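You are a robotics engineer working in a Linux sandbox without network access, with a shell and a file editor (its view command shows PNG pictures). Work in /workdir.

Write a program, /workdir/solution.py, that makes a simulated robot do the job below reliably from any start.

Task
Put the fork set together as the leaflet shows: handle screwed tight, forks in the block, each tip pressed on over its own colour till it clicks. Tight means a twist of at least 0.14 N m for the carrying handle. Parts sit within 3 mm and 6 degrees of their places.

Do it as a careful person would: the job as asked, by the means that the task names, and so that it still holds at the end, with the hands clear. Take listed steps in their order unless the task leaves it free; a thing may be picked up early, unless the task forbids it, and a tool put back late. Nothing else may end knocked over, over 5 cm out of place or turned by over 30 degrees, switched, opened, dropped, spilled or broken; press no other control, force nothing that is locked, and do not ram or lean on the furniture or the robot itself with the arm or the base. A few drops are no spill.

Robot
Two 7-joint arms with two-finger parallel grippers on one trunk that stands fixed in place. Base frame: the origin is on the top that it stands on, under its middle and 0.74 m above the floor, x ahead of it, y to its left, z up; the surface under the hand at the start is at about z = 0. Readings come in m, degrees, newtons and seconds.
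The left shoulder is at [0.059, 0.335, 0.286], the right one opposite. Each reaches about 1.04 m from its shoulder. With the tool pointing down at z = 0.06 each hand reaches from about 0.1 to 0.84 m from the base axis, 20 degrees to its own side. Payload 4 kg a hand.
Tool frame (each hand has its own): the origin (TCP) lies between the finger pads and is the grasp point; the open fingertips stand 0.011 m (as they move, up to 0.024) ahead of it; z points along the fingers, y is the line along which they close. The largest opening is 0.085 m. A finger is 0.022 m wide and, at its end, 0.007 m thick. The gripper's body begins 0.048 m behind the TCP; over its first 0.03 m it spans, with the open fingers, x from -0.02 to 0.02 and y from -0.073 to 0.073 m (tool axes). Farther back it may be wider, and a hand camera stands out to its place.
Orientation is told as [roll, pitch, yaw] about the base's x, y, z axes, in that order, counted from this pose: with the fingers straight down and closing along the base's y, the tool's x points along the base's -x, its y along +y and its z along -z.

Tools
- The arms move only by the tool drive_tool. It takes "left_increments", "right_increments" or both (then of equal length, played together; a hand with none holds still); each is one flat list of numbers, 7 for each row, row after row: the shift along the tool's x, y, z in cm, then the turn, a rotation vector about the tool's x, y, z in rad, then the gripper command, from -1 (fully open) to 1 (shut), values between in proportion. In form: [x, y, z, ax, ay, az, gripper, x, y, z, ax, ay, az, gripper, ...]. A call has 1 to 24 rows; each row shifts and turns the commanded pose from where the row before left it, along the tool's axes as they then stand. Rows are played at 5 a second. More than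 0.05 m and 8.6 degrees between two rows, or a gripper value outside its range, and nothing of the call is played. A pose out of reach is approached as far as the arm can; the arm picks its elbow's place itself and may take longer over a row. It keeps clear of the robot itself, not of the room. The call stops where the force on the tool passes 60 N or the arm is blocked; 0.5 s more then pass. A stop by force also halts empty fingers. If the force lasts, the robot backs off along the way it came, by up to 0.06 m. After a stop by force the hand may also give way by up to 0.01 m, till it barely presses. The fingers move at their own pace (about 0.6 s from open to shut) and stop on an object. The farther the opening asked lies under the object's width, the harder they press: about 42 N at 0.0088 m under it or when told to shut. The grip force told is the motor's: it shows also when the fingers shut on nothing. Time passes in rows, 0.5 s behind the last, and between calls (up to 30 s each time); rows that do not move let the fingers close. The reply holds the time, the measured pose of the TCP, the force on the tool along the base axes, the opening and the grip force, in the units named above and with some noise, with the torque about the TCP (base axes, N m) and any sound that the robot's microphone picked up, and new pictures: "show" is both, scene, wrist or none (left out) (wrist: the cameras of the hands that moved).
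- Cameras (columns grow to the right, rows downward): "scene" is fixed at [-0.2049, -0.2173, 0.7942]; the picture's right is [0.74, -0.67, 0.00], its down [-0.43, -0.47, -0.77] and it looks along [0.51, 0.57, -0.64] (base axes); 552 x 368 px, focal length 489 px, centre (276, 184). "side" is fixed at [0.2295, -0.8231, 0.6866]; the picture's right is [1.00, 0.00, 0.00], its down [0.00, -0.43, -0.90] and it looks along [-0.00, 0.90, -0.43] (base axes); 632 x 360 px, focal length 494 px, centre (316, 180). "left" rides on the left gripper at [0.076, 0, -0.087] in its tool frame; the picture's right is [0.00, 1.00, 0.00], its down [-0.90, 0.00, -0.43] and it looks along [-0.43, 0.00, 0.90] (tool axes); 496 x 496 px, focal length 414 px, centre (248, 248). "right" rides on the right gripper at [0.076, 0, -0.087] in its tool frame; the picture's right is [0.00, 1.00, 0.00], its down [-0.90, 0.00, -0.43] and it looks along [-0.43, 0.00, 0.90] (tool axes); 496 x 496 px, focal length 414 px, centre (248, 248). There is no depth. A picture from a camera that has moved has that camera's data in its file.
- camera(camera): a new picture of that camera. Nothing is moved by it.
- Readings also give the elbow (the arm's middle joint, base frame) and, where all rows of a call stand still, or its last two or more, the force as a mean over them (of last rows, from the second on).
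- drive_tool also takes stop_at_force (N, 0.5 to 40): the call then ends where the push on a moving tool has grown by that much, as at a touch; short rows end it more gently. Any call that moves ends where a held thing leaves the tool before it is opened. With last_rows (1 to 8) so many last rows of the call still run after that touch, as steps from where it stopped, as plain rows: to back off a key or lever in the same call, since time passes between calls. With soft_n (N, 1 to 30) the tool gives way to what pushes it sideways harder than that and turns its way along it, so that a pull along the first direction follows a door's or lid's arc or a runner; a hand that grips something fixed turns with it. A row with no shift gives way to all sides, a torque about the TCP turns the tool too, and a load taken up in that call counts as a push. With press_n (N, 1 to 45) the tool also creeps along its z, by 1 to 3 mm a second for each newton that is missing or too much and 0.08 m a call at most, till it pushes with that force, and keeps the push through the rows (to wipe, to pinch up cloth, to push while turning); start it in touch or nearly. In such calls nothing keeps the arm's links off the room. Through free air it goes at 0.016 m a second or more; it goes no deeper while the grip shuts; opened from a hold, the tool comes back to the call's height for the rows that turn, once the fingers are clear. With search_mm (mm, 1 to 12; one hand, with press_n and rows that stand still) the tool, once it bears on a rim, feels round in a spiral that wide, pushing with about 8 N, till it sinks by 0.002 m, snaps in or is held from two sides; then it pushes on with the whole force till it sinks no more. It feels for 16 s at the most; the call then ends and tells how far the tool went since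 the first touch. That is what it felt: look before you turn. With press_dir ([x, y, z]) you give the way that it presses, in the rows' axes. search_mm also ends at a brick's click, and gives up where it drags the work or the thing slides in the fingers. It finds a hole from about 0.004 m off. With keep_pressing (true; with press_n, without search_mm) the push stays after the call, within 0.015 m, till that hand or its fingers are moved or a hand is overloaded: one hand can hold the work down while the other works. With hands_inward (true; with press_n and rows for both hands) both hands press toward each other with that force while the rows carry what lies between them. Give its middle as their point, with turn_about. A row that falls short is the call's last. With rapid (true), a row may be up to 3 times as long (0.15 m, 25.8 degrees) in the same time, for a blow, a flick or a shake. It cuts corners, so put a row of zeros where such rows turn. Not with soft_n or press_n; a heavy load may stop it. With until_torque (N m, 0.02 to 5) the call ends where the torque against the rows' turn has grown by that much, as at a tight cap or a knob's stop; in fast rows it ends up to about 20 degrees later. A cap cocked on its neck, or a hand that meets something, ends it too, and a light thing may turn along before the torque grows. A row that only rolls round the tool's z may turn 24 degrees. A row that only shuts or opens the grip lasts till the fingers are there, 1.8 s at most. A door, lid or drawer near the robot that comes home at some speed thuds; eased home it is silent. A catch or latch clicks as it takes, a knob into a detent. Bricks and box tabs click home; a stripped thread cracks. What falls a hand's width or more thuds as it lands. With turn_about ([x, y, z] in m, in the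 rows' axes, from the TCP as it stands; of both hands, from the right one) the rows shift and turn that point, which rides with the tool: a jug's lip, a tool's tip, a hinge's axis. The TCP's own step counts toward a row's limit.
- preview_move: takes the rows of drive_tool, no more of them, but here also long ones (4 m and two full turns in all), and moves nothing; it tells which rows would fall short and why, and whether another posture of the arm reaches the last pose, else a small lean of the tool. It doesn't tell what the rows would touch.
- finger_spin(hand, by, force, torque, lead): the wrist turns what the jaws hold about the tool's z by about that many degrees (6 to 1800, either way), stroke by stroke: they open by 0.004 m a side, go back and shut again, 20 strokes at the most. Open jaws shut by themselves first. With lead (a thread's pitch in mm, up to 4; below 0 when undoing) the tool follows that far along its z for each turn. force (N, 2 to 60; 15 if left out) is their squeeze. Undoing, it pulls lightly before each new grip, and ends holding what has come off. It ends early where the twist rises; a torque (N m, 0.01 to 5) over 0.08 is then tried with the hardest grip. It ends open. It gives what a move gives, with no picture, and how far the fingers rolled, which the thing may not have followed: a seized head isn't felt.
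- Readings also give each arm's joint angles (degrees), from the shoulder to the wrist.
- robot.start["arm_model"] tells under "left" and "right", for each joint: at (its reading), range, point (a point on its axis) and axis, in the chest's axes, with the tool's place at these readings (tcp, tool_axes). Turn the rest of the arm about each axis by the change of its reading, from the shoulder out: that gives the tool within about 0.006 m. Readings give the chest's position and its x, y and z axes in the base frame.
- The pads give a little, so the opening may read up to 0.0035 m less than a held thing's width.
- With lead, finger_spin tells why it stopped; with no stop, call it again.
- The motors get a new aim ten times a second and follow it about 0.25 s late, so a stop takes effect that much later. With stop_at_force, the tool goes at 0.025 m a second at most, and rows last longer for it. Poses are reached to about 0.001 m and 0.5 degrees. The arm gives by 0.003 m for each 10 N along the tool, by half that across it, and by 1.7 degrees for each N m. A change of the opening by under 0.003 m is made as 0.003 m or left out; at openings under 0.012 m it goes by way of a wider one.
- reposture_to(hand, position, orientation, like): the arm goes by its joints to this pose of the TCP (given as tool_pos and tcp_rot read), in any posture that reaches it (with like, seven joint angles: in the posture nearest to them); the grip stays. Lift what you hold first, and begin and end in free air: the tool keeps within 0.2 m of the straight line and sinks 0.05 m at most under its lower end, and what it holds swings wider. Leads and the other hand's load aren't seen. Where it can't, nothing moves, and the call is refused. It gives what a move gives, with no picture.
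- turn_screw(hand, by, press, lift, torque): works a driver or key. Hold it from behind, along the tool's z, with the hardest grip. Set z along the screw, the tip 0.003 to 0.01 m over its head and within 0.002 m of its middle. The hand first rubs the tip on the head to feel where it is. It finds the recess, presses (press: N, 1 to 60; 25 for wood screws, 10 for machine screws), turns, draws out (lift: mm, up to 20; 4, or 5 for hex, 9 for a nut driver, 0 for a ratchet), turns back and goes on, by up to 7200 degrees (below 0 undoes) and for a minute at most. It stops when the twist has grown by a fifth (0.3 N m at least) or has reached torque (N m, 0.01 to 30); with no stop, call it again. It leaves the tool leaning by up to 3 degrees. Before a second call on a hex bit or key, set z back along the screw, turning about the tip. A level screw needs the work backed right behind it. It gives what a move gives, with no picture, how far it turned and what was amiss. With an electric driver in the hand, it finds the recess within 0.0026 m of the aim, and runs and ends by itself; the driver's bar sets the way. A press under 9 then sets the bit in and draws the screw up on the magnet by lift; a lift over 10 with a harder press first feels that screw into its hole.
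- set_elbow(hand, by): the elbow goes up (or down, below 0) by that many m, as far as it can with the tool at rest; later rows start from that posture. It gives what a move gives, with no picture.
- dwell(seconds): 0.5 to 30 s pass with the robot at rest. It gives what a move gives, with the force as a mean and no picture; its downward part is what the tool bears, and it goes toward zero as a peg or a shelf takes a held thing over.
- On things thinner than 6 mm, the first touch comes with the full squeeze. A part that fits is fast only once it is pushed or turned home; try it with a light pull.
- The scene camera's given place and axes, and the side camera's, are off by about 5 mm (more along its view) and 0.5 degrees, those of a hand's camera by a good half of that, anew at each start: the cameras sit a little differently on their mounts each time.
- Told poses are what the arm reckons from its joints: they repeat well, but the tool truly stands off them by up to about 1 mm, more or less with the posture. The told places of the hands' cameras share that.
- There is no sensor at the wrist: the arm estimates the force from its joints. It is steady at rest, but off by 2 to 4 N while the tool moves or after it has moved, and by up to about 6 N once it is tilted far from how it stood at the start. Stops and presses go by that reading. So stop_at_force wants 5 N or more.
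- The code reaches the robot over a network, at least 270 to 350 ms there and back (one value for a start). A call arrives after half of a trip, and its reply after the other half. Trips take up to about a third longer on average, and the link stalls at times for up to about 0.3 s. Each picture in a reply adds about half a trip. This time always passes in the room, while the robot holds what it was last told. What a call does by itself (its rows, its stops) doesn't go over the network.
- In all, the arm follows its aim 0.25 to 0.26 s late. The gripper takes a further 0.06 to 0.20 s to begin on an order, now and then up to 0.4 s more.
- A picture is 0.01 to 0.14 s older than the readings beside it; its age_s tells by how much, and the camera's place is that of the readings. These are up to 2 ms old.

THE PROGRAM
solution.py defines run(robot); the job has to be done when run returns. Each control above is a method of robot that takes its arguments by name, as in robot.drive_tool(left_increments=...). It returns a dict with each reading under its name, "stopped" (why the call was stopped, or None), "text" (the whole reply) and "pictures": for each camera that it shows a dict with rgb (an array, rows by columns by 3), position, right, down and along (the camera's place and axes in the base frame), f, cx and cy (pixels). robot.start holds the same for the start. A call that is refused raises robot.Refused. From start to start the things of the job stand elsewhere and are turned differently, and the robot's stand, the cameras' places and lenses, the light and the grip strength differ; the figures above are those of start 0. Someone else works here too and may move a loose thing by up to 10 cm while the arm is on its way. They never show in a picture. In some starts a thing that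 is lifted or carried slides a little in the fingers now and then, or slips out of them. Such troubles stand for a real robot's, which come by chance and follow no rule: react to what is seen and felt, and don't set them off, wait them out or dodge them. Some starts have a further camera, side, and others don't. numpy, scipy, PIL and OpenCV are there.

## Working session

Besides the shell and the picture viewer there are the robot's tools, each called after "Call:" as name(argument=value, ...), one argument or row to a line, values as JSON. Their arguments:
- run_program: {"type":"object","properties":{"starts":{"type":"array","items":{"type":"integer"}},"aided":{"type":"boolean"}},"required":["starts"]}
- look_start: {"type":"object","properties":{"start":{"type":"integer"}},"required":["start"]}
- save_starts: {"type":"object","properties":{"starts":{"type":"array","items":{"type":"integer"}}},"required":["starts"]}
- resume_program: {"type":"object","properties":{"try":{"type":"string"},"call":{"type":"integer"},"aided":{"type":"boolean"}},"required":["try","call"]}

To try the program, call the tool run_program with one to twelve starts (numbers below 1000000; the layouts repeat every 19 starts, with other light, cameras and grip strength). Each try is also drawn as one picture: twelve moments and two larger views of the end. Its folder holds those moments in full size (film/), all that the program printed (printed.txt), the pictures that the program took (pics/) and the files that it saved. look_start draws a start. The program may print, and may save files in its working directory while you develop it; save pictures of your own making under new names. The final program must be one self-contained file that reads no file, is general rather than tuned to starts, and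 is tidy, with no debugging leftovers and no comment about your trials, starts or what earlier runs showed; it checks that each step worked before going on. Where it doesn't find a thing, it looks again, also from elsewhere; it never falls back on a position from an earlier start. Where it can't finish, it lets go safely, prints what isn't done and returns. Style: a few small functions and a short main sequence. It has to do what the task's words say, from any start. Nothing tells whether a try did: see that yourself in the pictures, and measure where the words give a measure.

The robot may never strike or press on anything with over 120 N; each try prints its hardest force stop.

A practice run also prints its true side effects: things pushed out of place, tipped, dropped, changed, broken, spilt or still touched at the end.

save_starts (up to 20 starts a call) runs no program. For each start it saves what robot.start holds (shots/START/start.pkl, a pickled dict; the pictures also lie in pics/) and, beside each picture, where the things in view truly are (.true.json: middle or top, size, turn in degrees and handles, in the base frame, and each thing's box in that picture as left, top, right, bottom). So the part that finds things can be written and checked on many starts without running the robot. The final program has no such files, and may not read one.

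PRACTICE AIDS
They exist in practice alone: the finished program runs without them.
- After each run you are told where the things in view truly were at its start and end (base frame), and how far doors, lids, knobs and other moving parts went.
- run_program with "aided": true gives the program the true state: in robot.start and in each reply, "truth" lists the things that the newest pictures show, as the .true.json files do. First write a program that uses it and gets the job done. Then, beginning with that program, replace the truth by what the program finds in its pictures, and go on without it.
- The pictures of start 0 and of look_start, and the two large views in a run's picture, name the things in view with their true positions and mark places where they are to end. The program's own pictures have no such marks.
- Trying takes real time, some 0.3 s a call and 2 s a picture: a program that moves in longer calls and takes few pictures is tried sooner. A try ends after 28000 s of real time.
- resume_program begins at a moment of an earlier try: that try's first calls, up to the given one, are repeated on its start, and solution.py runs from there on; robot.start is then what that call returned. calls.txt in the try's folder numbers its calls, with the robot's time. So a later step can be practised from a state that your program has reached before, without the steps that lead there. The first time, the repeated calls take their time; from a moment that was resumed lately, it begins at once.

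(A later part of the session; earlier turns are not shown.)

View /workdir/view/scenesA.jpg

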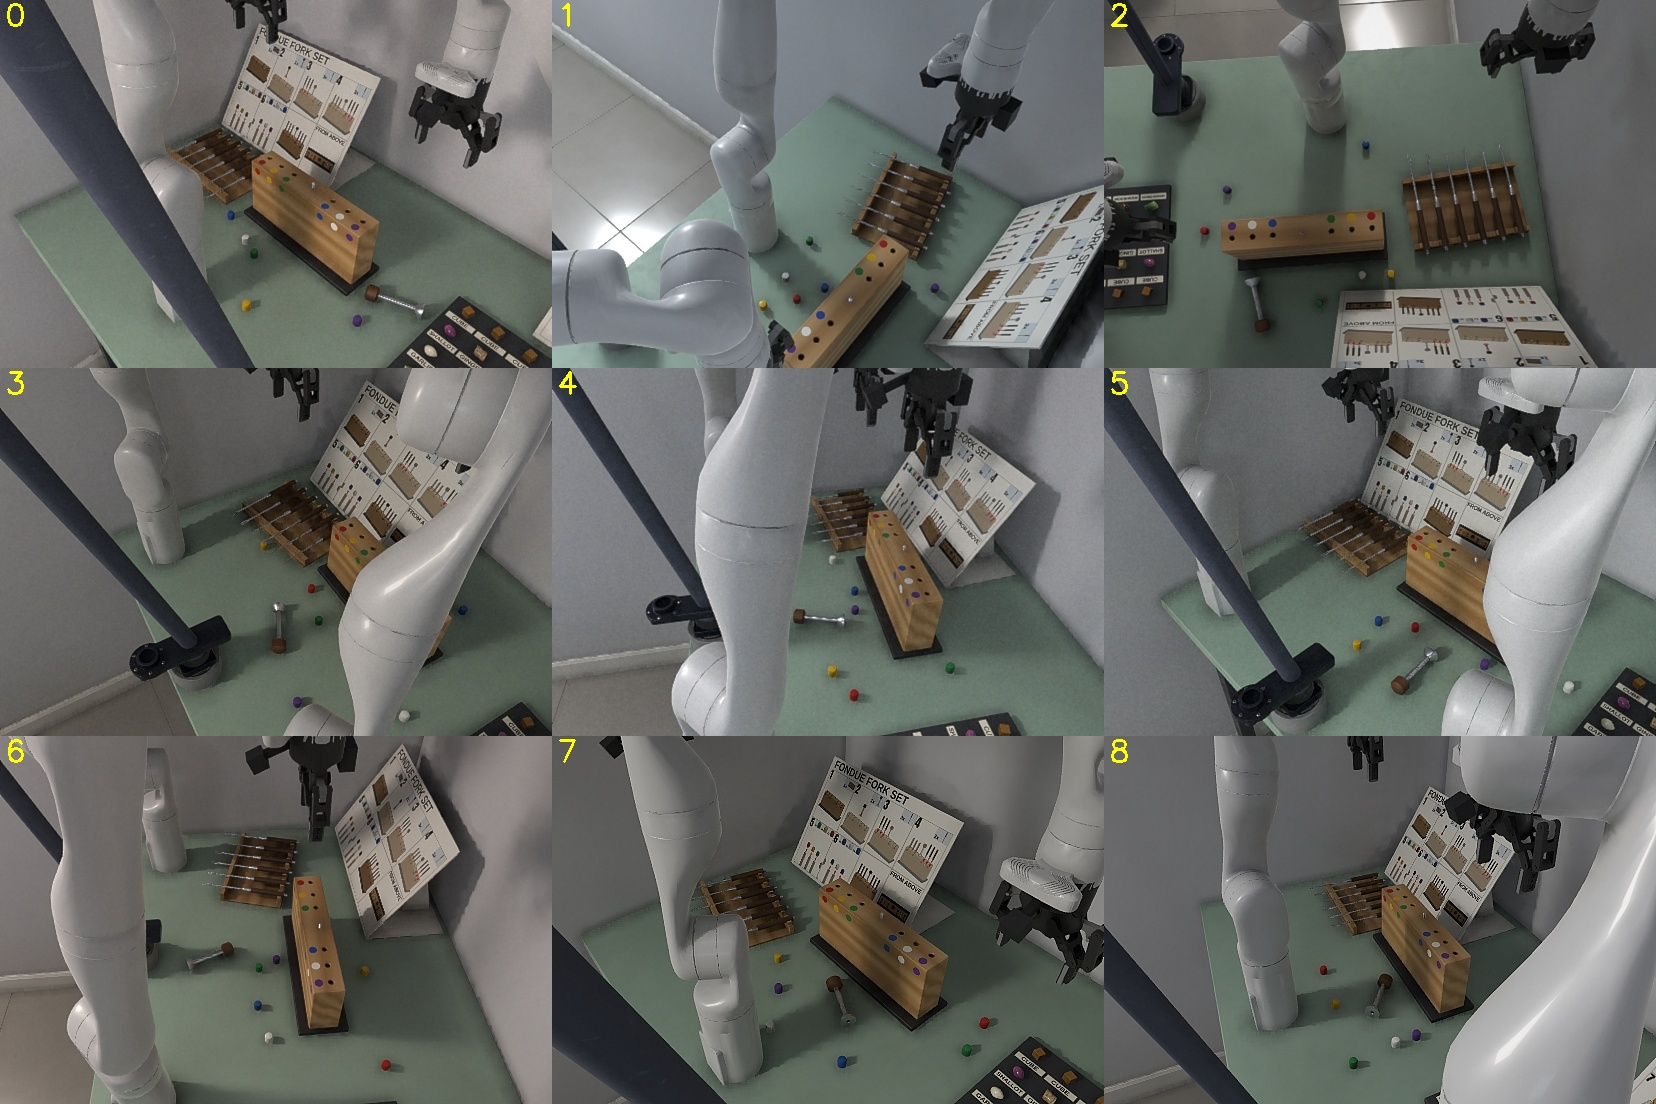

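View /workdir/view/scenesB.jpg

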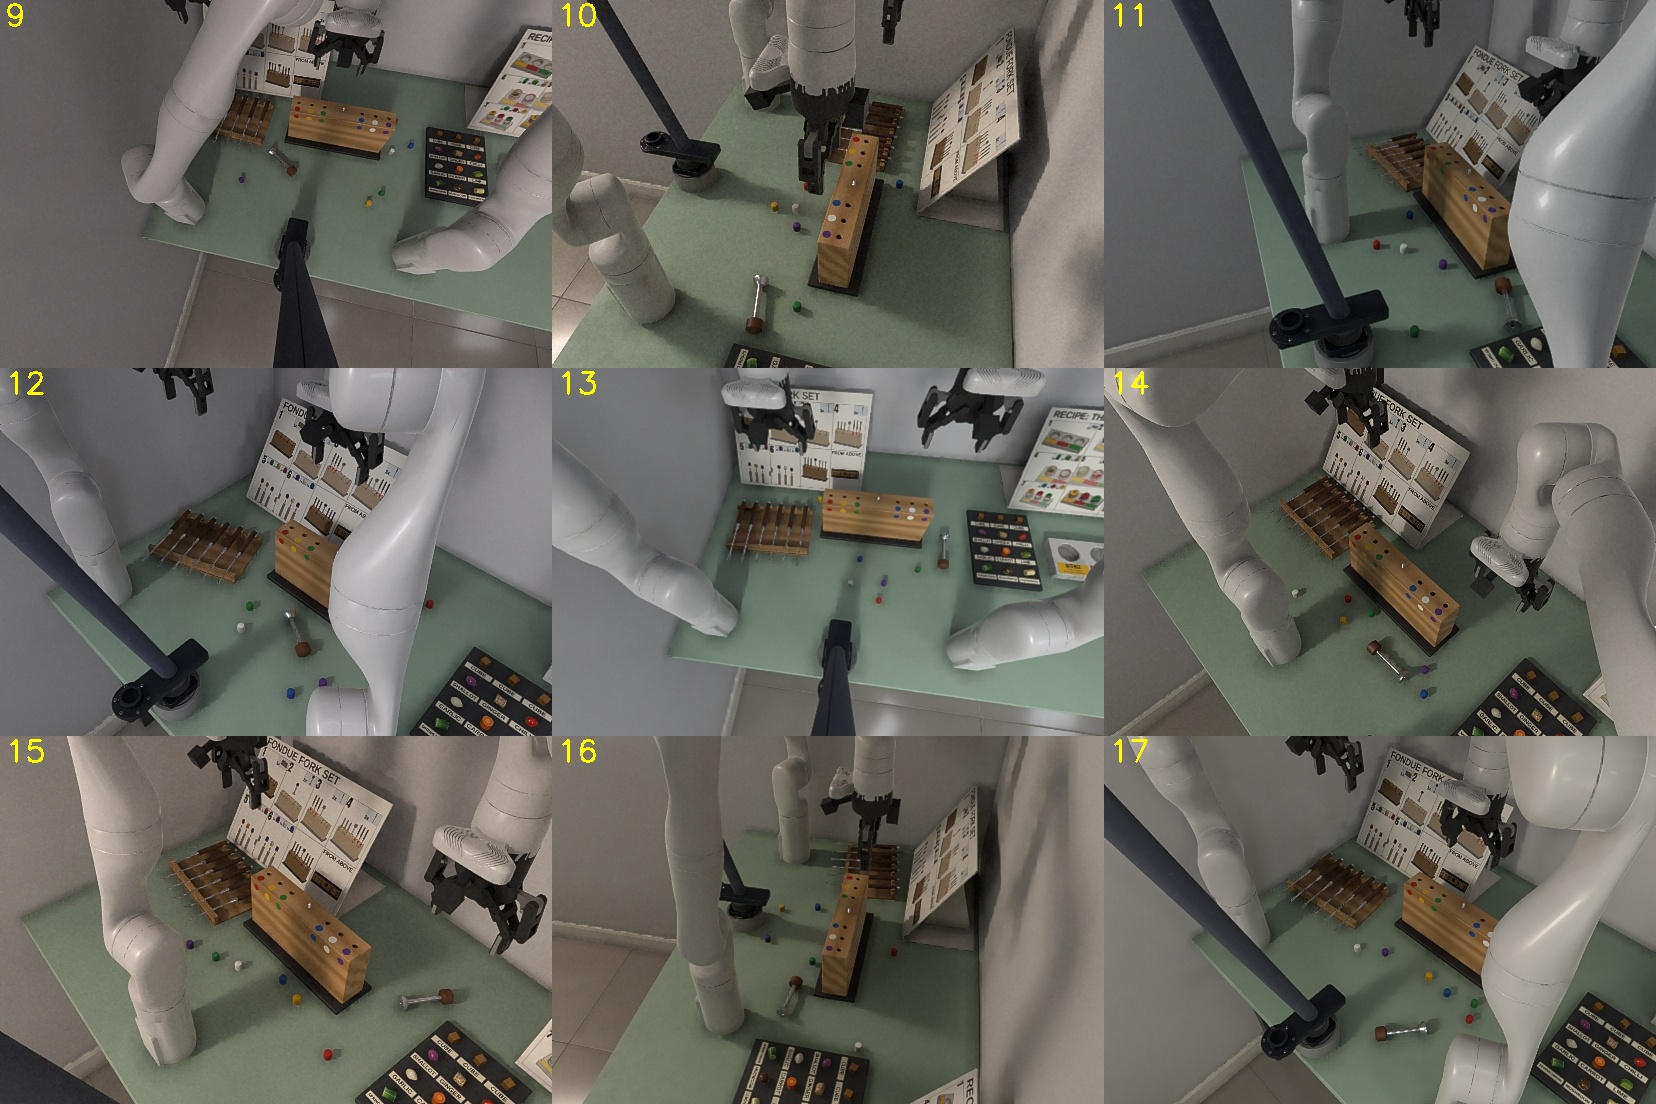

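```bash
cd /workdir; cat > dev/summ2.py <<'E'
import json,glob,pickle,sys,numpy as np
names={}
for s in range(19):
    d=pickle.load(open(f'shots/{s}/start.pkl','rb'))
    th={}
    for f in glob.glob(f'shots/{s}/pics/*.true.json'):
        for t in json.load(open(f))['things']:
            th[(t['name'],tuple(t['centre']))]=t
    out=[]
    forks=sorted([t for t in th.values() if t['name']=='dipping fork'],key=lambda t:t['centre'][1])
    for k in sorted(th):
        t=th[k]; names[t['name']]=t['size']
        if t['name']=='dipping fork': continue
        if 'tip' in t['name']: out.append(f"{t['name'][0]}({t['centre'][0]:.2f},{t['centre'][1]:.2f})"+('' if t['tilt']==0 else 'TILT'))
        elif t['name'] in('fork block','leaflet','notched rest','carrying handle','small shallot'): out.append(f"{t['name'].split()[-1].upper()}({t['centre'][0]:.3f},{t['centre'][1]:.3f},{t['yaw']:.0f})")
    print(s,' '.join(sorted(out)),'F',len(forks),forks[0]['centre'][:2] if forks else '',forks[-1]['centre'][:2] if forks else '',forks[0]['yaw'] if forks else '')
    print('     ',d['left_joint angles'],d['right_joint angles'],[ (p['f'],p['rgb'].shape[:2]) for p in d['pictures'].values()], d['arm_model']['left']['point'][0],d['arm_model']['right']['point'][0])
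print(names)
E
python3 dev/summ2.py
```

```text
0 BLOCK(0.350,0.285,-90) HANDLE(0.350,0.051,113) SHALLOT(0.371,-0.058,-115) b(0.27,0.45) g(0.23,0.33) p(0.27,0.07) r(0.45,0.29) w(0.24,0.37) y(0.14,0.24) F 6 [0.343, 0.518] [0.343, 0.723] -90.0
      [-9.8, 1.8, 15.1, 83.7, -0.4, 94.5, -155.0] [47.0, 37.3, 1.3, 52.8, -0.8, 89.9, 134.1] [(489.2, (368, 552)), (413.8, (496, 496)), (413.8, (496, 496)), (494.5, (360, 632))] [0.06, 0.33, -0.1283] [0.06, -0.33, -0.1283]
1 HANDLE(0.252,0.051,115) SHALLOT(0.371,-0.058,-115) b(0.26,0.33) g(0.16,0.39) p(0.44,0.47) r(0.23,0.27) w(0.18,0.29) y(0.19,0.21) F 6 [0.272, 0.505] [0.224, 0.704] -76.0
      [-1.2, 9.4, 34.9, 82.9, -5.3, 89.4, -144.3] [50.2, 24.9, 0.5, 73.8, -0.2, 81.2, 130.3] [(505.5, (368, 552)), (413.8, (496, 496)), (413.8, (496, 496)), (442.4, (360, 632))] [0.06, 0.33, -0.1283] [0.06, -0.33, -0.1283]
2 HANDLE(0.476,0.169,12) SHALLOT(0.371,-0.058,-115) b(0.14,0.41) g(0.48,0.29) p(0.22,0.10) r(0.31,0.05) w(0.43,0.39) y(0.43,0.45) F 6 [0.288, 0.517] [0.269, 0.721] -85.0
      [-41.8, 4.7, 33.3, 86.4, -2.6, 89.7, -105.1] [52.8, 26.1, 3.0, 72.0, -1.2, 81.9, 130.4] [(492.3, (368, 552)), (413.8, (496, 496)), (413.8, (496, 496)), (404.4, (360, 632))] [0.06, 0.33, -0.1283] [0.06, -0.33, -0.1283]
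3 BLOCK(0.400,-0.065,-90) HANDLE(0.185,-0.009,-119) LEAFLET(0.604,0.170,-90) REST(0.382,0.252,-81) b(0.56,-0.16) g(0.27,-0.03) p(0.14,-0.16) r(0.30,0.05) w(0.30,-0.28) y(0.27,0.22) F 6 [0.379, 0.147] [0.347, 0.35] -81.0
      [40.8, -3.2, 12.9, 92.6, 0.7, 90.5, 152.1] [27.5, 24.4, -12.4, 57.2, 5.2, 98.9, 142.0] [(471.2, (368, 552)), (413.8, (496, 496)), (413.8, (496, 496)), (415.4, (360, 632))] [0.06, 0.33, -0.1283] [0.06, -0.33, -0.1283]
4 BLOCK(0.400,0.035,-90) HANDLE(0.218,-0.001,162) LEAFLET(0.611,0.264,-85) REST(0.371,0.363,-83) b(0.32,0.07) g(0.45,-0.17) p(0.30,0.02) r(0.25,-0.19) w(0.29,0.20) y(0.22,-0.13) F 6 [0.363, 0.259] [0.34, 0.463] -83.0
      [-1.0, 1.1, -11.9, 96.8, 0.2, 82.0, 169.2] [41.3, 15.8, -1.8, 71.0, 0.5, 93.2, 137.0] [(417.7, (368, 552)), (413.8, (496, 496)), (413.8, (496, 496)), (494.5, (360, 632))] [0.06, 0.33, -0.1283] [0.06, -0.33, -0.1283]
5 BLOCK(0.400,-0.065,-90) HANDLE(0.203,-0.096,-175) LEAFLET(0.627,0.204,-89) REST(0.411,0.294,-93) b(0.25,0.05) g(0.25,-0.17) p(0.32,-0.18) r(0.29,-0.02) w(0.39,-0.32) y(0.17,0.03) F 6 [0.387, 0.192] [0.396, 0.397] -93.0
      [-19.3, 7.2, -39.0, 93.5, 4.6, 80.9, 159.9] [13.8, 3.6, -19.5, 84.7, 1.2, 91.9, 146.8] [(505.5, (368, 552)), (413.8, (496, 496)), (413.8, (496, 496)), (407.9, (360, 632))] [0.06, 0.33, -0.1283] [0.06, -0.33, -0.1283]
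6 BLOCK(0.400,-0.065,-90) HANDLE(0.171,-0.017,21) LEAFLET(0.635,0.220,-90) REST(0.306,0.269,-106) b(0.27,-0.15) g(0.28,-0.05) p(0.32,-0.03) r(0.51,-0.30) w(0.29,-0.23) y(0.52,-0.08) F 6 [0.259, 0.176] [0.315, 0.373] -106.0
      [-90.3, -16.6, -70.5, 90.0, -15.7, 95.5, -161.1] [40.6, 12.0, 1.7, 69.2, -0.3, 98.6, 141.2] [(464.9, (368, 552)), (413.8, (496, 496)), (413.8, (496, 496)), (494.5, (360, 632))] [0.06, 0.33, -0.1283] [0.06, -0.33, -0.1283]
7 HANDLE(0.286,0.312,66) SHALLOT(0.421,-0.008,-115) b(0.20,0.21) g(0.40,0.08) p(0.21,0.42) r(0.47,0.10) w(0.14,0.35) y(0.26,0.49) F 6 [0.248, 0.583] [0.297, 0.782] -104.0
      [-56.5, 4.8, 17.1, 90.8, -1.4, 84.6, -106.2] [48.4, 23.1, 0.3, 76.7, -0.1, 80.2, 131.9] [(495.2, (368, 552)), (413.8, (496, 496)), (413.8, (496, 496)), (446.5, (360, 632))] [0.06, 0.33, -0.1283] [0.06, -0.33, -0.1283]
8 HANDLE(0.277,0.282,50) SHALLOT(0.421,-0.008,-115) b(0.39,0.08) g(0.17,0.14) p(0.30,0.16) r(0.19,0.41) w(0.26,0.16) y(0.18,0.30) F 6 [0.363, 0.543] [0.366, 0.748] -91.0
      [-8.3, 8.3, 34.6, 78.9, -4.7, 94.1, -137.7] [51.8, 28.0, -0.4, 50.4, 0.2, 101.6, 127.8] [(438.3, (368, 552)), (413.8, (496, 496)), (413.8, (496, 496)), (494.5, (360, 632))] [0.06, 0.33, -0.1283] [0.06, -0.33, -0.1283]
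9 BLOCK(0.400,-0.065,-90) HANDLE(0.269,0.084,-125) LEAFLET(0.630,0.214,-89) REST(0.406,0.288,-94) b(0.42,-0.32) g(0.23,-0.24) p(0.18,0.20) r(0.51,-0.27) w(0.39,-0.26) y(0.19,-0.20) F 6 [0.38, 0.187] [0.394, 0.392] -94.0
      [-127.9, -43.7, -73.1, 88.0, -42.5, 102.8, -130.9] [44.9, 18.5, 0.4, 79.2, -0.2, 82.2, 135.5] [(266.9, (368, 552)), (413.8, (496, 496)), (413.8, (496, 496)), (387.0, (360, 632))] [0.06, 0.33, -0.1283] [0.06, -0.33, -0.1283]
10 BLOCK(0.400,-0.065,-90) HANDLE(0.269,-0.294,-77) LEAFLET(0.635,0.220,-90) REST(0.371,0.256,-92) b(0.49,0.09) g(0.34,-0.28) p(0.29,-0.09) r(0.28,0.03) w(0.27,-0.04) y(0.22,-0.05) F 6 [0.348, 0.154] [0.355, 0.359] -92.0
      [2.7, 13.1, -26.0, 83.0, 5.7, 85.2, 151.4] [-46.3, 22.0, -87.0, 88.3, 22.0, 90.4, 139.7] [(453.3, (368, 552)), (413.8, (496, 496)), (413.8, (496, 496)), (494.5, (360, 632))] [0.06, 0.33, -0.1283] [0.06, -0.33, -0.1283]
11 HANDLE(0.317,-0.009,67) SHALLOT(0.371,-0.108,-115) b(0.26,0.31) g(0.13,-0.01) p(0.25,0.13) r(0.14,0.24) w(0.20,0.21) y(0.15,0.58) F 6 [0.344, 0.445] [0.32, 0.648] -83.0
      [-12.0, 4.5, 22.8, 90.4, -1.8, 85.4, -145.0] [49.4, 21.3, 3.5, 74.7, -1.3, 84.1, 134.0] [(452.5, (368, 552)), (413.8, (496, 496)), (413.8, (496, 496)), (494.5, (360, 632))] [0.06, 0.33, -0.1283] [0.06, -0.33, -0.1283]
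12 BLOCK(0.400,-0.065,-90) HANDLE(0.269,-0.077,-121) REST(0.312,0.282,-71) b(0.16,-0.16) g(0.25,0.06) p(0.22,-0.19) r(0.55,-0.24) w(0.20,0.03) y(0.53,-0.12) F 6 [0.327, 0.179] [0.261, 0.372] -71.0
      [23.5, -9.1, 2.0, 90.5, 0.3, 98.7, 158.6] [40.6, 12.8, 0.6, 76.0, -0.2, 91.2, 140.0] [(451.5, (368, 552)), (413.8, (496, 496)), (413.8, (496, 496)), (394.0, (360, 632))] [0.06, 0.33, -0.1283] [0.06, -0.33, -0.1283]
13 BLOCK(0.400,-0.065,-90) HANDLE(0.341,-0.287,176) LEAFLET(0.631,0.191,-89) REST(0.356,0.251,-88) b(0.29,-0.04) g(0.28,-0.21) p(0.22,-0.11) r(0.17,-0.10) w(0.21,-0.01) y(0.49,0.11) F 6 [0.341, 0.148] [0.333, 0.353] -88.0
      [16.2, 2.1, -15.1, 91.9, 0.6, 86.0, 148.6] [16.0, 2.2, -15.4, 83.8, 0.6, 94.2, 148.6] [(284.2, (368, 552)), (413.8, (496, 496)), (413.8, (496, 496)), (405.6, (360, 632))] [0.06, 0.33, -0.1283] [0.06, -0.33, -0.1283]
14 BLOCK(0.350,0.235,-90) HANDLE(0.216,0.133,92) SHALLOT(0.371,-0.108,-115) b(0.23,0.03) g(0.27,0.25) p(0.27,0.06) r(0.25,0.32) w(0.17,0.42) y(0.21,0.28) F 6 [0.357, 0.463] [0.36, 0.668] -91.0
      [-3.4, 0.5, 9.0, 84.3, -0.1, 95.1, -167.6] [47.9, 22.6, 0.2, 77.5, -0.1, 79.9, 132.3] [(425.6, (368, 552)), (413.8, (496, 496)), (413.8, (496, 496)), (442.8, (360, 632))] [0.06, 0.33, -0.1283] [0.06, -0.33, -0.1283]
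15 BLOCK(0.400,0.335,-90) HANDLE(0.512,0.083,-29) LEAFLET(0.609,0.583,-89) REST(0.385,0.652,-96) b(0.32,0.31) g(0.24,0.45) p(0.22,0.52) r(0.27,0.12) w(0.27,0.40) y(0.31,0.25) F 6 [0.356, 0.552] [0.376, 0.756] -96.0
      [-8.0, 5.9, 24.7, 93.2, -2.5, 81.4, -146.9] [47.6, 20.7, 1.4, 65.0, -0.5, 94.2, 133.7] [(505.5, (368, 552)), (413.8, (496, 496)), (413.8, (496, 496)), (494.5, (360, 632))] [0.06, 0.33, -0.1283] [0.06, -0.33, -0.1283]
16 BLOCK(0.300,-0.065,-90) HANDLE(0.197,-0.245,86) LEAFLET(0.535,0.220,-90) REST(0.310,0.291,-84) b(0.19,0.09) g(0.22,-0.12) p(0.08,-0.06) r(0.42,-0.04) w(0.38,-0.35) y(0.09,0.06) F 6 [0.302, 0.187] [0.279, 0.391] -84.0
      [24.8, -5.4, 0.1, 93.5, 0.0, 91.9, 155.4] [12.3, 6.3, -24.4, 86.7, 2.6, 87.5, 143.3] [(505.5, (368, 552)), (413.8, (496, 496)), (413.8, (496, 496)), (459.0, (360, 632))] [0.06, 0.33, -0.1283] [0.06, -0.33, -0.1283]
17 BLOCK(0.400,-0.065,-90) HANDLE(0.130,-0.128,142) LEAFLET(0.608,0.204,-91) REST(0.328,0.292,-84) b(0.28,-0.14) g(0.30,-0.20) p(0.27,0.05) r(0.26,-0.22) w(0.23,0.11) y(0.28,-0.08) F 6 [0.32, 0.188] [0.297, 0.392] -84.0
      [31.0, -7.3, 6.6, 95.0, 0.8, 92.2, 155.5] [26.8, 12.5, -15.7, 85.5, 3.2, 82.4, 137.5] [(428.4, (368, 552)), (413.8, (496, 496)), (413.8, (496, 496)), (494.5, (360, 632))] [0.06, 0.33, -0.1283] [0.06, -0.33, -0.1283]
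18 HANDLE(0.158,0.188,-71) LEAFLET(0.534,0.469,-90) REST(0.312,0.567,-82) b(0.08,0.16) g(0.18,0.35) p(0.17,0.52) r(0.19,0.01) w(0.13,0.08) y(0.04,0.23) F 6 [0.307, 0.463] [0.278, 0.665] -82.0
      [-19.3, 4.2, 17.5, 92.2, -1.3, 83.8, -143.0] [47.6, 20.5, 1.7, 65.3, -0.6, 94.2, 133.9] [(412.6, (368, 552)), (413.8, (496, 496)), (413.8, (496, 496)), (494.5, (360, 632))] [0.06, 0.33, -0.1283] [0.06, -0.33, -0.1283]
{'blue fork tip': [0.017, 0.017, 0.018], 'bouillon cube': [0.015, 0.015, 0.015], 'carrying handle': [0.032, 0.032, 0.11], 'dipping fork': [0.014, 0.014, 0.221], 'fork block': [0.32, 0.104, 0.162], 'green fork tip': [0.017, 0.017, 0.018], 'purple fork tip': [0.017, 0.017, 0.018], 'red fork tip': [0.017, 0.017, 0.018], 'small shallot': [0.024, 0.016, 0.016], 'white fork tip': [0.017, 0.017, 0.018], 'yellow fork tip': [0.017, 0.017, 0.018], 'small peeled clove': [0.024, 0.017, 0.015], 'leaflet': [0.42, 0.193, 0.265], 'notched rest': [0.252, 0.16, 0.031], 'spring onion chunk': [0.022, 0.016, 0.015]}
```

```bash
cd /workdir; python3 -c "
import pickle,numpy as np,cv2
ims=[]
for s in [1,3,6,12,16,17]:
    d=pickle.load(open(f'shots/{s}/start.pkl','rb'))
    im=d['pictures']['left']['rgb'][::-1,::-1,::-1].copy()
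    cv2.putText(im,str(s),(5,25),0,1,(0,255,255),2)
    ims.append(im)
cv2.imwrite('view/a.jpg',np.vstack([np.hstack(ims[i*3:i*3+3]) for i in range(2)]))
"
```

```text
(no output)
```

View /workdir/view/a.jpg

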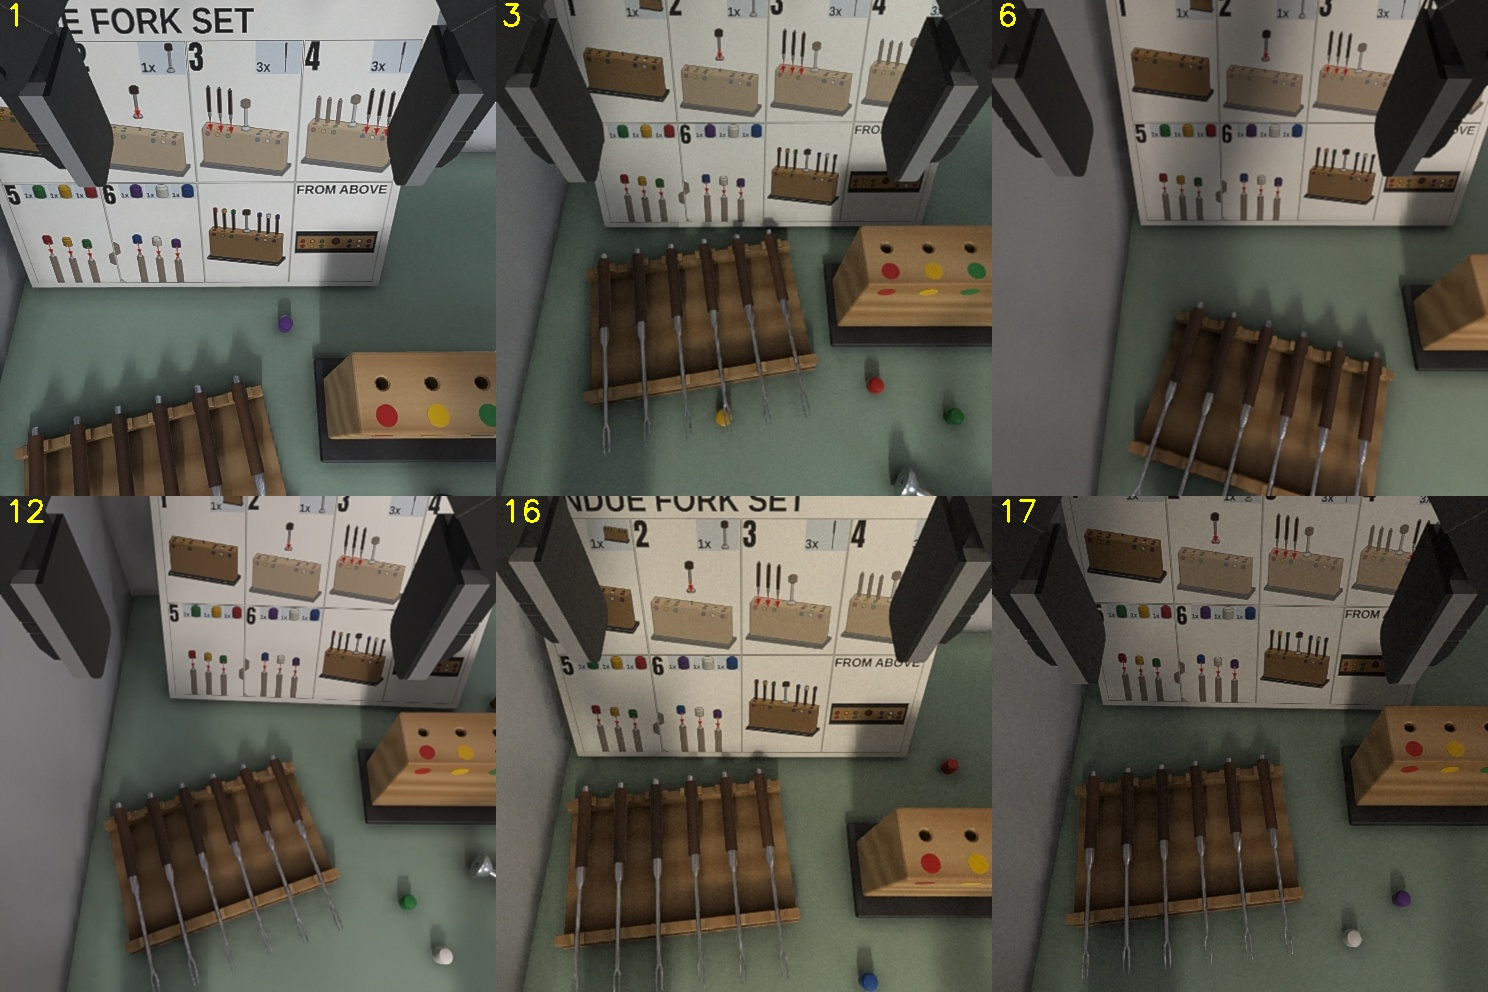

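```bash
cd /workdir; cat > dev/base0.py <<'E'
import numpy as np, cv2, pickle, time
from scipy.spatial.transform import Rotation as Rot
DOWN = np.diag([-1.0, 1.0, -1.0])
def rot(axis, deg): return Rot.from_euler(axis, deg, degrees=True).as_matrix()
def unit(v): v=np.asarray(v,float); return v/np.linalg.norm(v)
class Rig:
    def __init__(s, robot):
        s.robot=robot; s.last=robot.start; s.grip={h:(-1.0 if robot.start[h+'_gripper_force']<5 else 1.0) for h in('left','right')}; s.log=[]
    def pose(s,h): return np.array(s.last[h+'_tool_pos']), rot('xyz',s.last[h+'_tcp_rot'])@DOWN
    def call(s,name,**k):
        s.last=getattr(s.robot,name)(**k)
        if s.last.get('stopped'): print('  STOPPED',name,s.last['stopped'])
        return s.last
    def rows(s,h,p1,R1,step=0.04,turn=8.0,n=None):
        p,R=s.pose(h); p1=np.asarray(p1,float)
        rv=Rot.from_matrix(R.T@R1).as_rotvec()
        n=n or int(max(1,np.ceil(np.linalg.norm(p1-p)/step),np.ceil(np.degrees(np.linalg.norm(rv))/turn)))
        out=[]
        for i in range(n):
            Ri=R@Rot.from_rotvec(rv*i/n).as_matrix()
            out.append([*(Ri.T@(p1-p)/n*100),*(rv/n),s.grip[h]])
        return out
    def move(s,h,p1,R1=None,step=0.04,turn=8.0,**k):
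        if R1 is None: R1=s.pose(h)[1]
        rows=s.rows(h,p1,R1,step,turn)
        for i in range(0,len(rows),24):
            r=s.call('drive_tool',**{h+'_increments':[float(x) for row in rows[i:i+24] for x in row]},**k)
            if r['stopped']: break
        p,R=s.pose(h)
        print(f"t={r['t']} {h} at",p,'err',np.round((p-p1)*1e3,1),np.round(np.degrees(Rot.from_matrix(R@R1.T).as_rotvec()),1),'q',r[h+'_joint angles'],'F',r[h+'_wrist_force'],'gap',r[h+'_finger_gap'])
        return r
    def jaws(s,h,gap,n=1):
        s.grip[h]=float(np.clip(1-2*gap/0.085,-1,1))
        r=s.call('drive_tool',**{h+'_increments':[0,0,0,0,0,0,s.grip[h]]*n})
        print(f"t={r['t']} jaws",gap,r[h+'_finger_gap'],r[h+'_gripper_force'],r[h+'_wrist_force'])
        return r
    def snap(s,c,tag=''):
        r=s.robot.camera(camera=c); s.shot=r
        s.log.append((tag,c,r,{k:v for k,v in s.last.items() if k!='pictures'}))
        return r['pictures'][c]
    def save(s): pickle.dump(s.log,open('log.pkl','wb'))
    def goto(s,h,p,R,like=None):
        k={} if like is None else {'like':[float(x) for x in like]}
        r=s.call('reposture_to',hand=h,position=[float(x) for x in p],orientation=[float(x) for x in Rot.from_matrix(R@DOWN).as_euler('xyz',degrees=True)],**k)
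        pp,RR=s.pose(h)
        print(f"t={r['t']} goto {h} at",pp,'err',np.round((pp-p)*1e3,1),np.round(np.degrees(Rot.from_matrix(RR@R.T).as_rotvec()),1),'q',r[h+'_joint angles'],'F',r[h+'_wrist_force'])
        return r
CAM=np.array([0.076,0,-0.087]); ALONG=unit([-0.43,0,0.903])
def view(target,R,d): return np.asarray(target)-R@(CAM+ALONG*d)
E
cat > dev/e1.py <<'E'
def run(robot):
    import os; print(os.getcwd(), os.listdir('.'))
    g=Rig(robot)
    print(robot.start['truth'][:1] if isinstance(robot.start['truth'],list) else robot.start['truth'])
    # right hand: handle close-ups
    R=rot('z',90)@DOWN
    g.move('right',[0.35,-0.05,0.33],R); print(g.last['text']); print(g.last.keys())
    g.move('right',view([0.35,0.051,0.016],R,0.25),R); g.snap('right','handle'); print(g.shot['text'],g.shot.keys())
    g.move('right',view([0.269,0.072,0.009],R,0.17),R); g.snap('right','tip')
    g.move('right',[0.35,0.0,0.3],R)
    R2=rot('z',90)@rot('y',-50)@DOWN
    g.move('right',view([0.36,0.285,0.155],R2,0.26)+[0,0,0.03],R2); g.snap('right','stud side')
    g.move('right',[0.35,-0.25,0.35],R)
    R=DOWN
    g.move('left',[0.40,0.55,0.25],rot('z',10)@rot('y',-15)@R); g.snap('left','leaflet')
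    R=rot('z',90)@DOWN
    g.move('left',[0.35,0.55,0.33],R)
    R=rot('z',179)@DOWN
    g.move('left',[0.33,0.58,0.33],R); g.snap('left','rack')
    g.move('left',view([0.41,0.58,0.03],R,0.17),R); g.snap('left','fork handles')
    g.move('left',view([0.27,0.58,0.03],R,0.17),R); g.snap('left','prongs')
    g.move('left',[0.3,0.55,0.3],R)
    g.move('left',view([0.36,0.35,0.15],R,0.17),R); g.snap('left','holes')
    g.move('left',view([0.36,0.285,0.15],R,0.32),R); g.snap('left','top')
    print(robot.preview_move(left_increments=[0,0,-60,0,0,0,-1,0,0,0,0,0,3.3,-1]))
    g.save()
E
cat dev/base0.py dev/e1.py > solution.py
```

```text
(no output)
```

Call:
run_program(
  starts=[0],
  aided=true,
)

```text
start 0: the program ran to its end; ended at 31 s after 24 calls; force stops 0; side effects: none; picture: runs/002_start0/film.png
truly, at the start (base frame, m): dipping fork middle [0.343, 0.723, 0.03], turned -90.0 degrees; dipping fork middle [0.343, 0.682, 0.03], turned -90.0 degrees; dipping fork middle [0.343, 0.641, 0.03], turned -90.0 degrees; dipping fork middle [0.343, 0.6, 0.03], turned -90.0 degrees; dipping fork middle [0.343, 0.559, 0.03], turned -90.0 degrees; dipping fork middle [0.343, 0.518, 0.03], turned -90.0 degrees; carrying handle middle [0.35, 0.051, 0.016], turned 113.0 degrees; red fork tip middle [0.454, 0.293, 0.009], turned 132.0 degrees; yellow fork tip middle [0.137, 0.236, 0.009], turned 27.0 degrees; green fork tip middle [0.233, 0.328, 0.009], turned 78.0 degrees; blue fork tip middle [0.268, 0.453, 0.009], turned -146.0 degrees; white fork tip middle [0.245, 0.371, 0.009], turned -101.0 degrees; purple fork tip middle [0.269, 0.072, 0.009], turned -126.0 degrees; bouillon cube middle [0.431, -0.058, 0.02], turned -108.0 degrees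; fork block middle [0.35, 0.285, 0.081], turned -90.0 degrees; small shallot middle [0.371, -0.058, 0.02], turned -115.0 degrees
truly, at the end (base frame, m): dipping fork middle [0.343, 0.723, 0.03], turned -90.0 degrees; dipping fork middle [0.343, 0.682, 0.03], turned -90.0 degrees; dipping fork middle [0.343, 0.641, 0.03], turned -90.0 degrees; dipping fork middle [0.343, 0.6, 0.03], turned -90.0 degrees; dipping fork middle [0.343, 0.559, 0.03], turned -90.0 degrees; dipping fork middle [0.343, 0.518, 0.03], turned -90.0 degrees; carrying handle middle [0.35, 0.051, 0.016], turned 113.0 degrees; red fork tip middle [0.454, 0.293, 0.009], turned 132.0 degrees; yellow fork tip middle [0.137, 0.236, 0.009], turned 27.0 degrees; green fork tip middle [0.233, 0.328, 0.009], turned 78.0 degrees; blue fork tip middle [0.268, 0.453, 0.009], turned -146.0 degrees; white fork tip middle [0.245, 0.371, 0.009], turned -101.0 degrees; purple fork tip middle [0.269, 0.072, 0.009], turned -126.0 degrees; notched rest middle [0.362, 0.621, 0.016], turned -90.0 degrees; red cherry pepper middle [0.371, -0.178, 0.021], turned -67.0 degrees; lime chunk middle [0.311, -0.178, 0.021], turned -82.0 degrees
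d fall short': 'row 1, 2 (row 1: joint 6, 7 at its end (1 is at the shoulder); short by 0.596 m and 0.0 degrees; no clear posture reaches the last pose from here)', 'truth': [{'name': 'dipping fork', 'centre': [0.343, 0.723, 0.03], 'size': [0.014, 0.014, 0.221], 'yaw': -90.0, 'tilt': 90, 'foot_top_z': [0.023, 0.037]}, {'name': 'dipping fork', 'centre': [0.343, 0.682, 0.03], 'size': [0.014, 0.014, 0.221], 'yaw': -90.0, 'tilt': 90, 'foot_top_z': [0.023, 0.037]}, {'name': 'dipping fork', 'centre': [0.343, 0.641, 0.03], 'size': [0.014, 0.014, 0.221], 'yaw': -90.0, 'tilt': 90, 'foot_top_z': [0.023, 0.037]}, {'name': 'dipping fork', 'centre': [0.343, 0.6, 0.03], 'size': [0.014, 0.014, 0.221], 'yaw': -90.0, 'tilt': 90, 'foot_top_z': [0.023, 0.037]}, {'name': 'dipping fork', 'centre': [0.343, 0.559, 0.03], 'size': [0.014, 0.014, 0.221], 'yaw': -90.0, 'tilt': 90, 'foot_top_z': [0.023, 0.037]}, {'name': 'dipping fork', 'centre': [0.343, 0.518, 0.03], 'size': [0.014, 0.014, 0.221], 'yaw': -90.0, 'tilt': 90, 'foot_top_z': [0.023, 0.037]}, {'name': 'carrying handle', 'centre': [0.35, 0.051, 0.016], 'size': [0.032, 0.032, 0.11], 'yaw': 113.0, 'tilt': 90, 'foot_top_z': [0.0, 0.032]}, {'name': 'red fork tip', 'centre': [0.454, 0.293, 0.009], 'size': [0.017, 0.017, 0.018], 'yaw': 132.0, 'tilt': 0, 'foot_top_z': [0.0, 0.018]}, {'name': 'yellow fork tip', 'centre': [0.137, 0.236, 0.009], 'size': [0.017, 0.017, 0.018], 'yaw': 27.0, 'tilt': 0, 'foot_top_z': [0.0, 0.018]}, {'name': 'green fork tip', 'centre': [0.233, 0.328, 0.009], 'size': [0.017, 0.017, 0.018], 'yaw': 78.0, 'tilt': 0, 'foot_top_z': [0.0, 0.018]}, {'name': 'blue fork tip', 'centre': [0.268, 0.453, 0.009], 'size': [0.017, 0.017, 0.018], 'yaw': -146.0, 'tilt': 0, 'foot_top_z': [0.0, 0.018]}, {'name': 'white fork tip', 'centre':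 [0.245, 0.371, 0.009], 'size': [0.017, 0.017, 0.018], 'yaw': -101.0, 'tilt': 0, 'foot_top_z': [0.0, 0.018]}, {'name': 'purple fork tip', 'centre': [0.269, 0.072, 0.009], 'size': [0.017, 0.017, 0.018], 'yaw': -126.0, 'tilt': 0, 'foot_top_z': [0.0, 0.018]}, {'name': 'notched rest', 'centre': [0.362, 0.621, 0.016], 'size': [0.252, 0.16, 0.031], 'yaw': -90.0, 'tilt': 0, 'foot_top_z': [0.0, 0.031]}, {'name': 'leaflet', 'centre': [0.585, 0.57, 0.133], 'size': [0.42, 0.193, 0.265], 'yaw': -90.0, 'tilt': 0, 'foot_top_z': [0.0, 0.265]}, {'name': 'bouillon cube', 'centre': [0.431, -0.178, 0.02], 'size': [0.015, 0.015, 0.015], 'yaw': -104.0, 'tilt': 0, 'foot_top_z': [0.012, 0.027]}], 'pictures': {}}
```

```bash
cd /workdir; ls -R runs/002_start0 | head -60; cut -c1-330 runs/002_start0/printed.txt; head -5 runs/002_start0/calls.txt | cut -c1-250
cat > dev/mont.py <<'E'
import sys,cv2,numpy as np,os
# usage: mont.py out cols size files...
out,cols,size=sys.argv[1],int(sys.argv[2]),int(sys.argv[3])
ims=[]
for f in sys.argv[4:]:
    im=cv2.imread(f); k=size/max(im.shape[:2]); im=cv2.resize(im,None,fx=k,fy=k,interpolation=cv2.INTER_AREA if k<1 else cv2.INTER_CUBIC)
    cv2.putText(im,os.path.basename(f)[:-4],(3,14),0,0.5,(0,255,255),1); ims.append(im)
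H=max(i.shape[0] for i in ims); W=max(i.shape[1] for i in ims)
ims=[np.pad(i,((0,H-i.shape[0]),(0,W-i.shape[1]),(0,0))) for i in ims]
while len(ims)%cols: ims.append(ims[0]*0)
cv2.imwrite(out,np.vstack([np.hstack(ims[i:i+cols]) for i in range(0,len(ims),cols)]))
E
python3 dev/mont.py view/a.jpg 3 560 runs/002_start0/pics/*.png
```

```text
runs/002_start0:
calls.txt
film
film.png
log.pkl
pics
printed.txt
solution.py

runs/002_start0/film:
00_0s.png
01_5s.png
02_5s.png
03_12s.png
04_12s.png
05_18s.png
06_18s.png
07_23s.png
08_23s.png
09_29s.png
10_29s.png
11_31s.png

runs/002_start0/pics:
000_left.json
000_left.png
000_right.json
000_right.png
000_scene.json
000_scene.png
000_side.json
000_side.png
004_right.json
004_right.png
006_right.json
006_right.png
010_right.json
010_right.png
014_left.json
014_left.png
018_left.json
018_left.png
020_left.json
020_left.png
022_left.json
022_left.png
026_left.json
026_left.png
028_left.json
028_left.png
/workdir/runs/002_start0 ['.link', 'solution.py', 'printed.txt', 'pics']
[{'name': 'dipping fork', 'centre': [0.343, 0.723, 0.03], 'size': [0.014, 0.014, 0.221], 'yaw': -90.0, 'tilt': 90, 'foot_top_z': [0.023, 0.037]}]
t=3.4 right at [ 0.3502 -0.0509  0.3306] err [ 0.2 -0.9  0.6] [0.2 0.2 0.2] q [-1.9, 50.4, -104.9, 85.9, 50.0, 103.9, 175.7] F [-0.3, -0.3, 1.3] gap 0.0851
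t: 3.4
left_tool_pos: [0.3608, 0.4642, 0.4213]
left_tcp_rot: [0.1, 0.0, -0.1]
left_wrist_force: [0.0, 0.0, 0.1]
left_torque: [0.01, 0.0, 0.0]
left_finger_gap: 0.0851
left_gripper_force: 0.1
left_joint angles: [-9.8, 1.8, 15.1, 83.8, -0.4, 94.5, -155.0]
left_elbow: [0.074, 0.338, 0.7059]
right_tool_pos: [0.3502, -0.0509, 0.3306]
right_tcp_rot: [0.2, -0.2, 90.2]
right_wrist_force: [-0.3, -0.3, 1.3]
right_torque: [0.09, 0.06, -0.13]
right_finger_gap: 0.0851
right_gripper_force: 0.0
right_joint angles: [-1.9, 50.4, -104.9, 85.9, 50.0, 103.9, 175.7]
right_elbow: [0.38, -0.354, 0.5591]
right joints allow a turn about the tool's z of: [360.0, -10.0]
chest position: [-0.0001, 0.0001, 0.2857]
chest axes: [[1.0, 0.0, 0.0], [0.0, 1.0, 0.0], [0.0, 0.0, 1.0]]
dict_keys(['stopped', 'text', 't', 'left_tool_pos', 'left_tcp_rot', 'left_wrist_force', 'left_torque', 'left_finger_gap', 'left_gripper_force', 'left_joint angles', 'left_elbow', 'right_tool_pos', 'right_tcp_rot', 'right_wrist_force', 'right_torque', 'right_finger_gap', 'right_gripper_force', 'right_joint angles', 'right_elbow',
t=5.2 right at [0.3508 0.0199 0.1537] err [ 0.8  0.4 -1. ] [-0.4  0.1 -0. ] q [9.2, 63.7, -88.9, 96.2, 63.8, 86.7, 165.8] F [-0.1, -1.4, 1.7] gap 0.0851
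taken dict_keys(['stopped', 'text', 'taken', 'truth', 'pictures'])
t=7.4 right at [0.2692 0.0753 0.0759] err [0.2 0.4 0.4] [-0.  -0.3 -0.1] q [22.5, 69.1, -81.9, 101.2, 70.9, 78.7, 149.6] F [0.2, 0.0, 1.5] gap 0.0851
t=10.2 right at [ 0.3506 -0.0011  0.3001] err [ 0.6 -1.1  0.1] [ 0.2 -0.1 -0.1] q [6.3, 53.0, -99.4, 84.0, 53.6, 101.0, 172.8] F [-0.5, -0.5, 1.5] gap 0.0851
t=12.4 right at [0.3592 0.1493 0.2521] err [-0.8  0.5 -0.5] [-0.1 -0.1 -0.1] q [-5.6, 73.7, -103.8, 110.7, 88.2, 49.7, 155.9] F [-0.6, -2.4, -0.3] gap 0.0851
t=16.1 right at [ 0.35   -0.2315  0.3443] err [ 0.  18.5 -5.7] [2.6 0.2 0.1] q [-27.6, 61.2, -132.0, 99.5, 48.8, 117.3, 175.5] F [0.3, 1.0, 1.5] gap 0.0851
t=18.0 left at [0.4001 0.5501 0.25  ] err [0.1 0.1 0. ] [-0.1 -0.  -0. ] q [-19.7, 7.9, 21.6, 111.9, -14.2, 48.7, -141.0] F [1.2, -2.1, 1.4] gap 0.0851
t=22.2 left at [0.351  0.5497 0.3298] err [ 1.  -0.3 -0.2] [ 0.2 -0.1  0.1] q [17.8, 48.9, 116.7, 95.6, -44.6, 105.7, -175.5] F [-0.3, -0.1, 1.1] gap 0.0851
t=23.4 left at [0.3466 0.554  0.3296] err [ 16.6 -26.   -0.4] [  0.1   0.3 -77.5] q [10.2, 59.1, 127.0, 95.6, -50.6, 117.3, -175.5] F [-0.5, 0.4, -0.4] gap 0.0851
t=24.9 left at [0.3468 0.554  0.3276] err [-60.3 -26.1 231.1] [  0.1   0.3 -77.5] q [10.2, 59.2, 126.8, 95.9, -50.7, 117.1, -175.4] F [0.4, 1.0, -1.6] gap 0.0851
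t=26.4 left at [0.3443 0.5545 0.3225] err [ 77.2 -25.6 226. ] [  0.1   0.2 -76. ] q [9.6, 60.2, 127.4, 96.8, -51.1, 117.4, -175.5] F [0.0, 1.7, 2.3] gap 0.0851
t=27.9 left at [0.3429 0.5545 0.3229] err [42.9  4.5 22.9] [  0.7   0.2 -75.5] q [9.8, 60.1, 127.9, 97.4, -51.1, 117.1, -175.6] F [0.3, 0.5, 1.6] gap 0.0851
t=28.9 left at [0.342  0.5537 0.3212] err [-15.1 203.6 104.7] [  0.7   0.2 -75.5] q [9.9, 60.3, 127.9, 97.8, -51.0, 116.9, -175.4] F [0.5, 1.3, 2.1] gap 0.0851
t=30.4 left at [0.3417 0.5523 0.3205] err [-79.9 268.4 -31.4] [  0.7   0.3 -75. ] q [10.1, 60.4, 128.1, 98.1, -50.9, 117.0, -175.7] F [1.4, 1.2, 1.4] gap 0.0851
{'stopped': None, 'text': 'left hand would fall short: row 1, 2 (row 1: joint 6, 7 at its end (1 is at the shoulder); short by 0.596 m and 0.0 degrees; no clear posture reaches the last pose from here)', 'left hand would fall short': 'row 1, 2 (row 1: joint 6, 7 at its end (1 is at the shoulder); short by 0.596 m and 0.0 degrees
1 3.4 s drive_tool
2 5.2 s drive_tool
3 5.6 s camera
4 7.4 s drive_tool
5 7.7 s camera
```

View /workdir/view/a.jpg

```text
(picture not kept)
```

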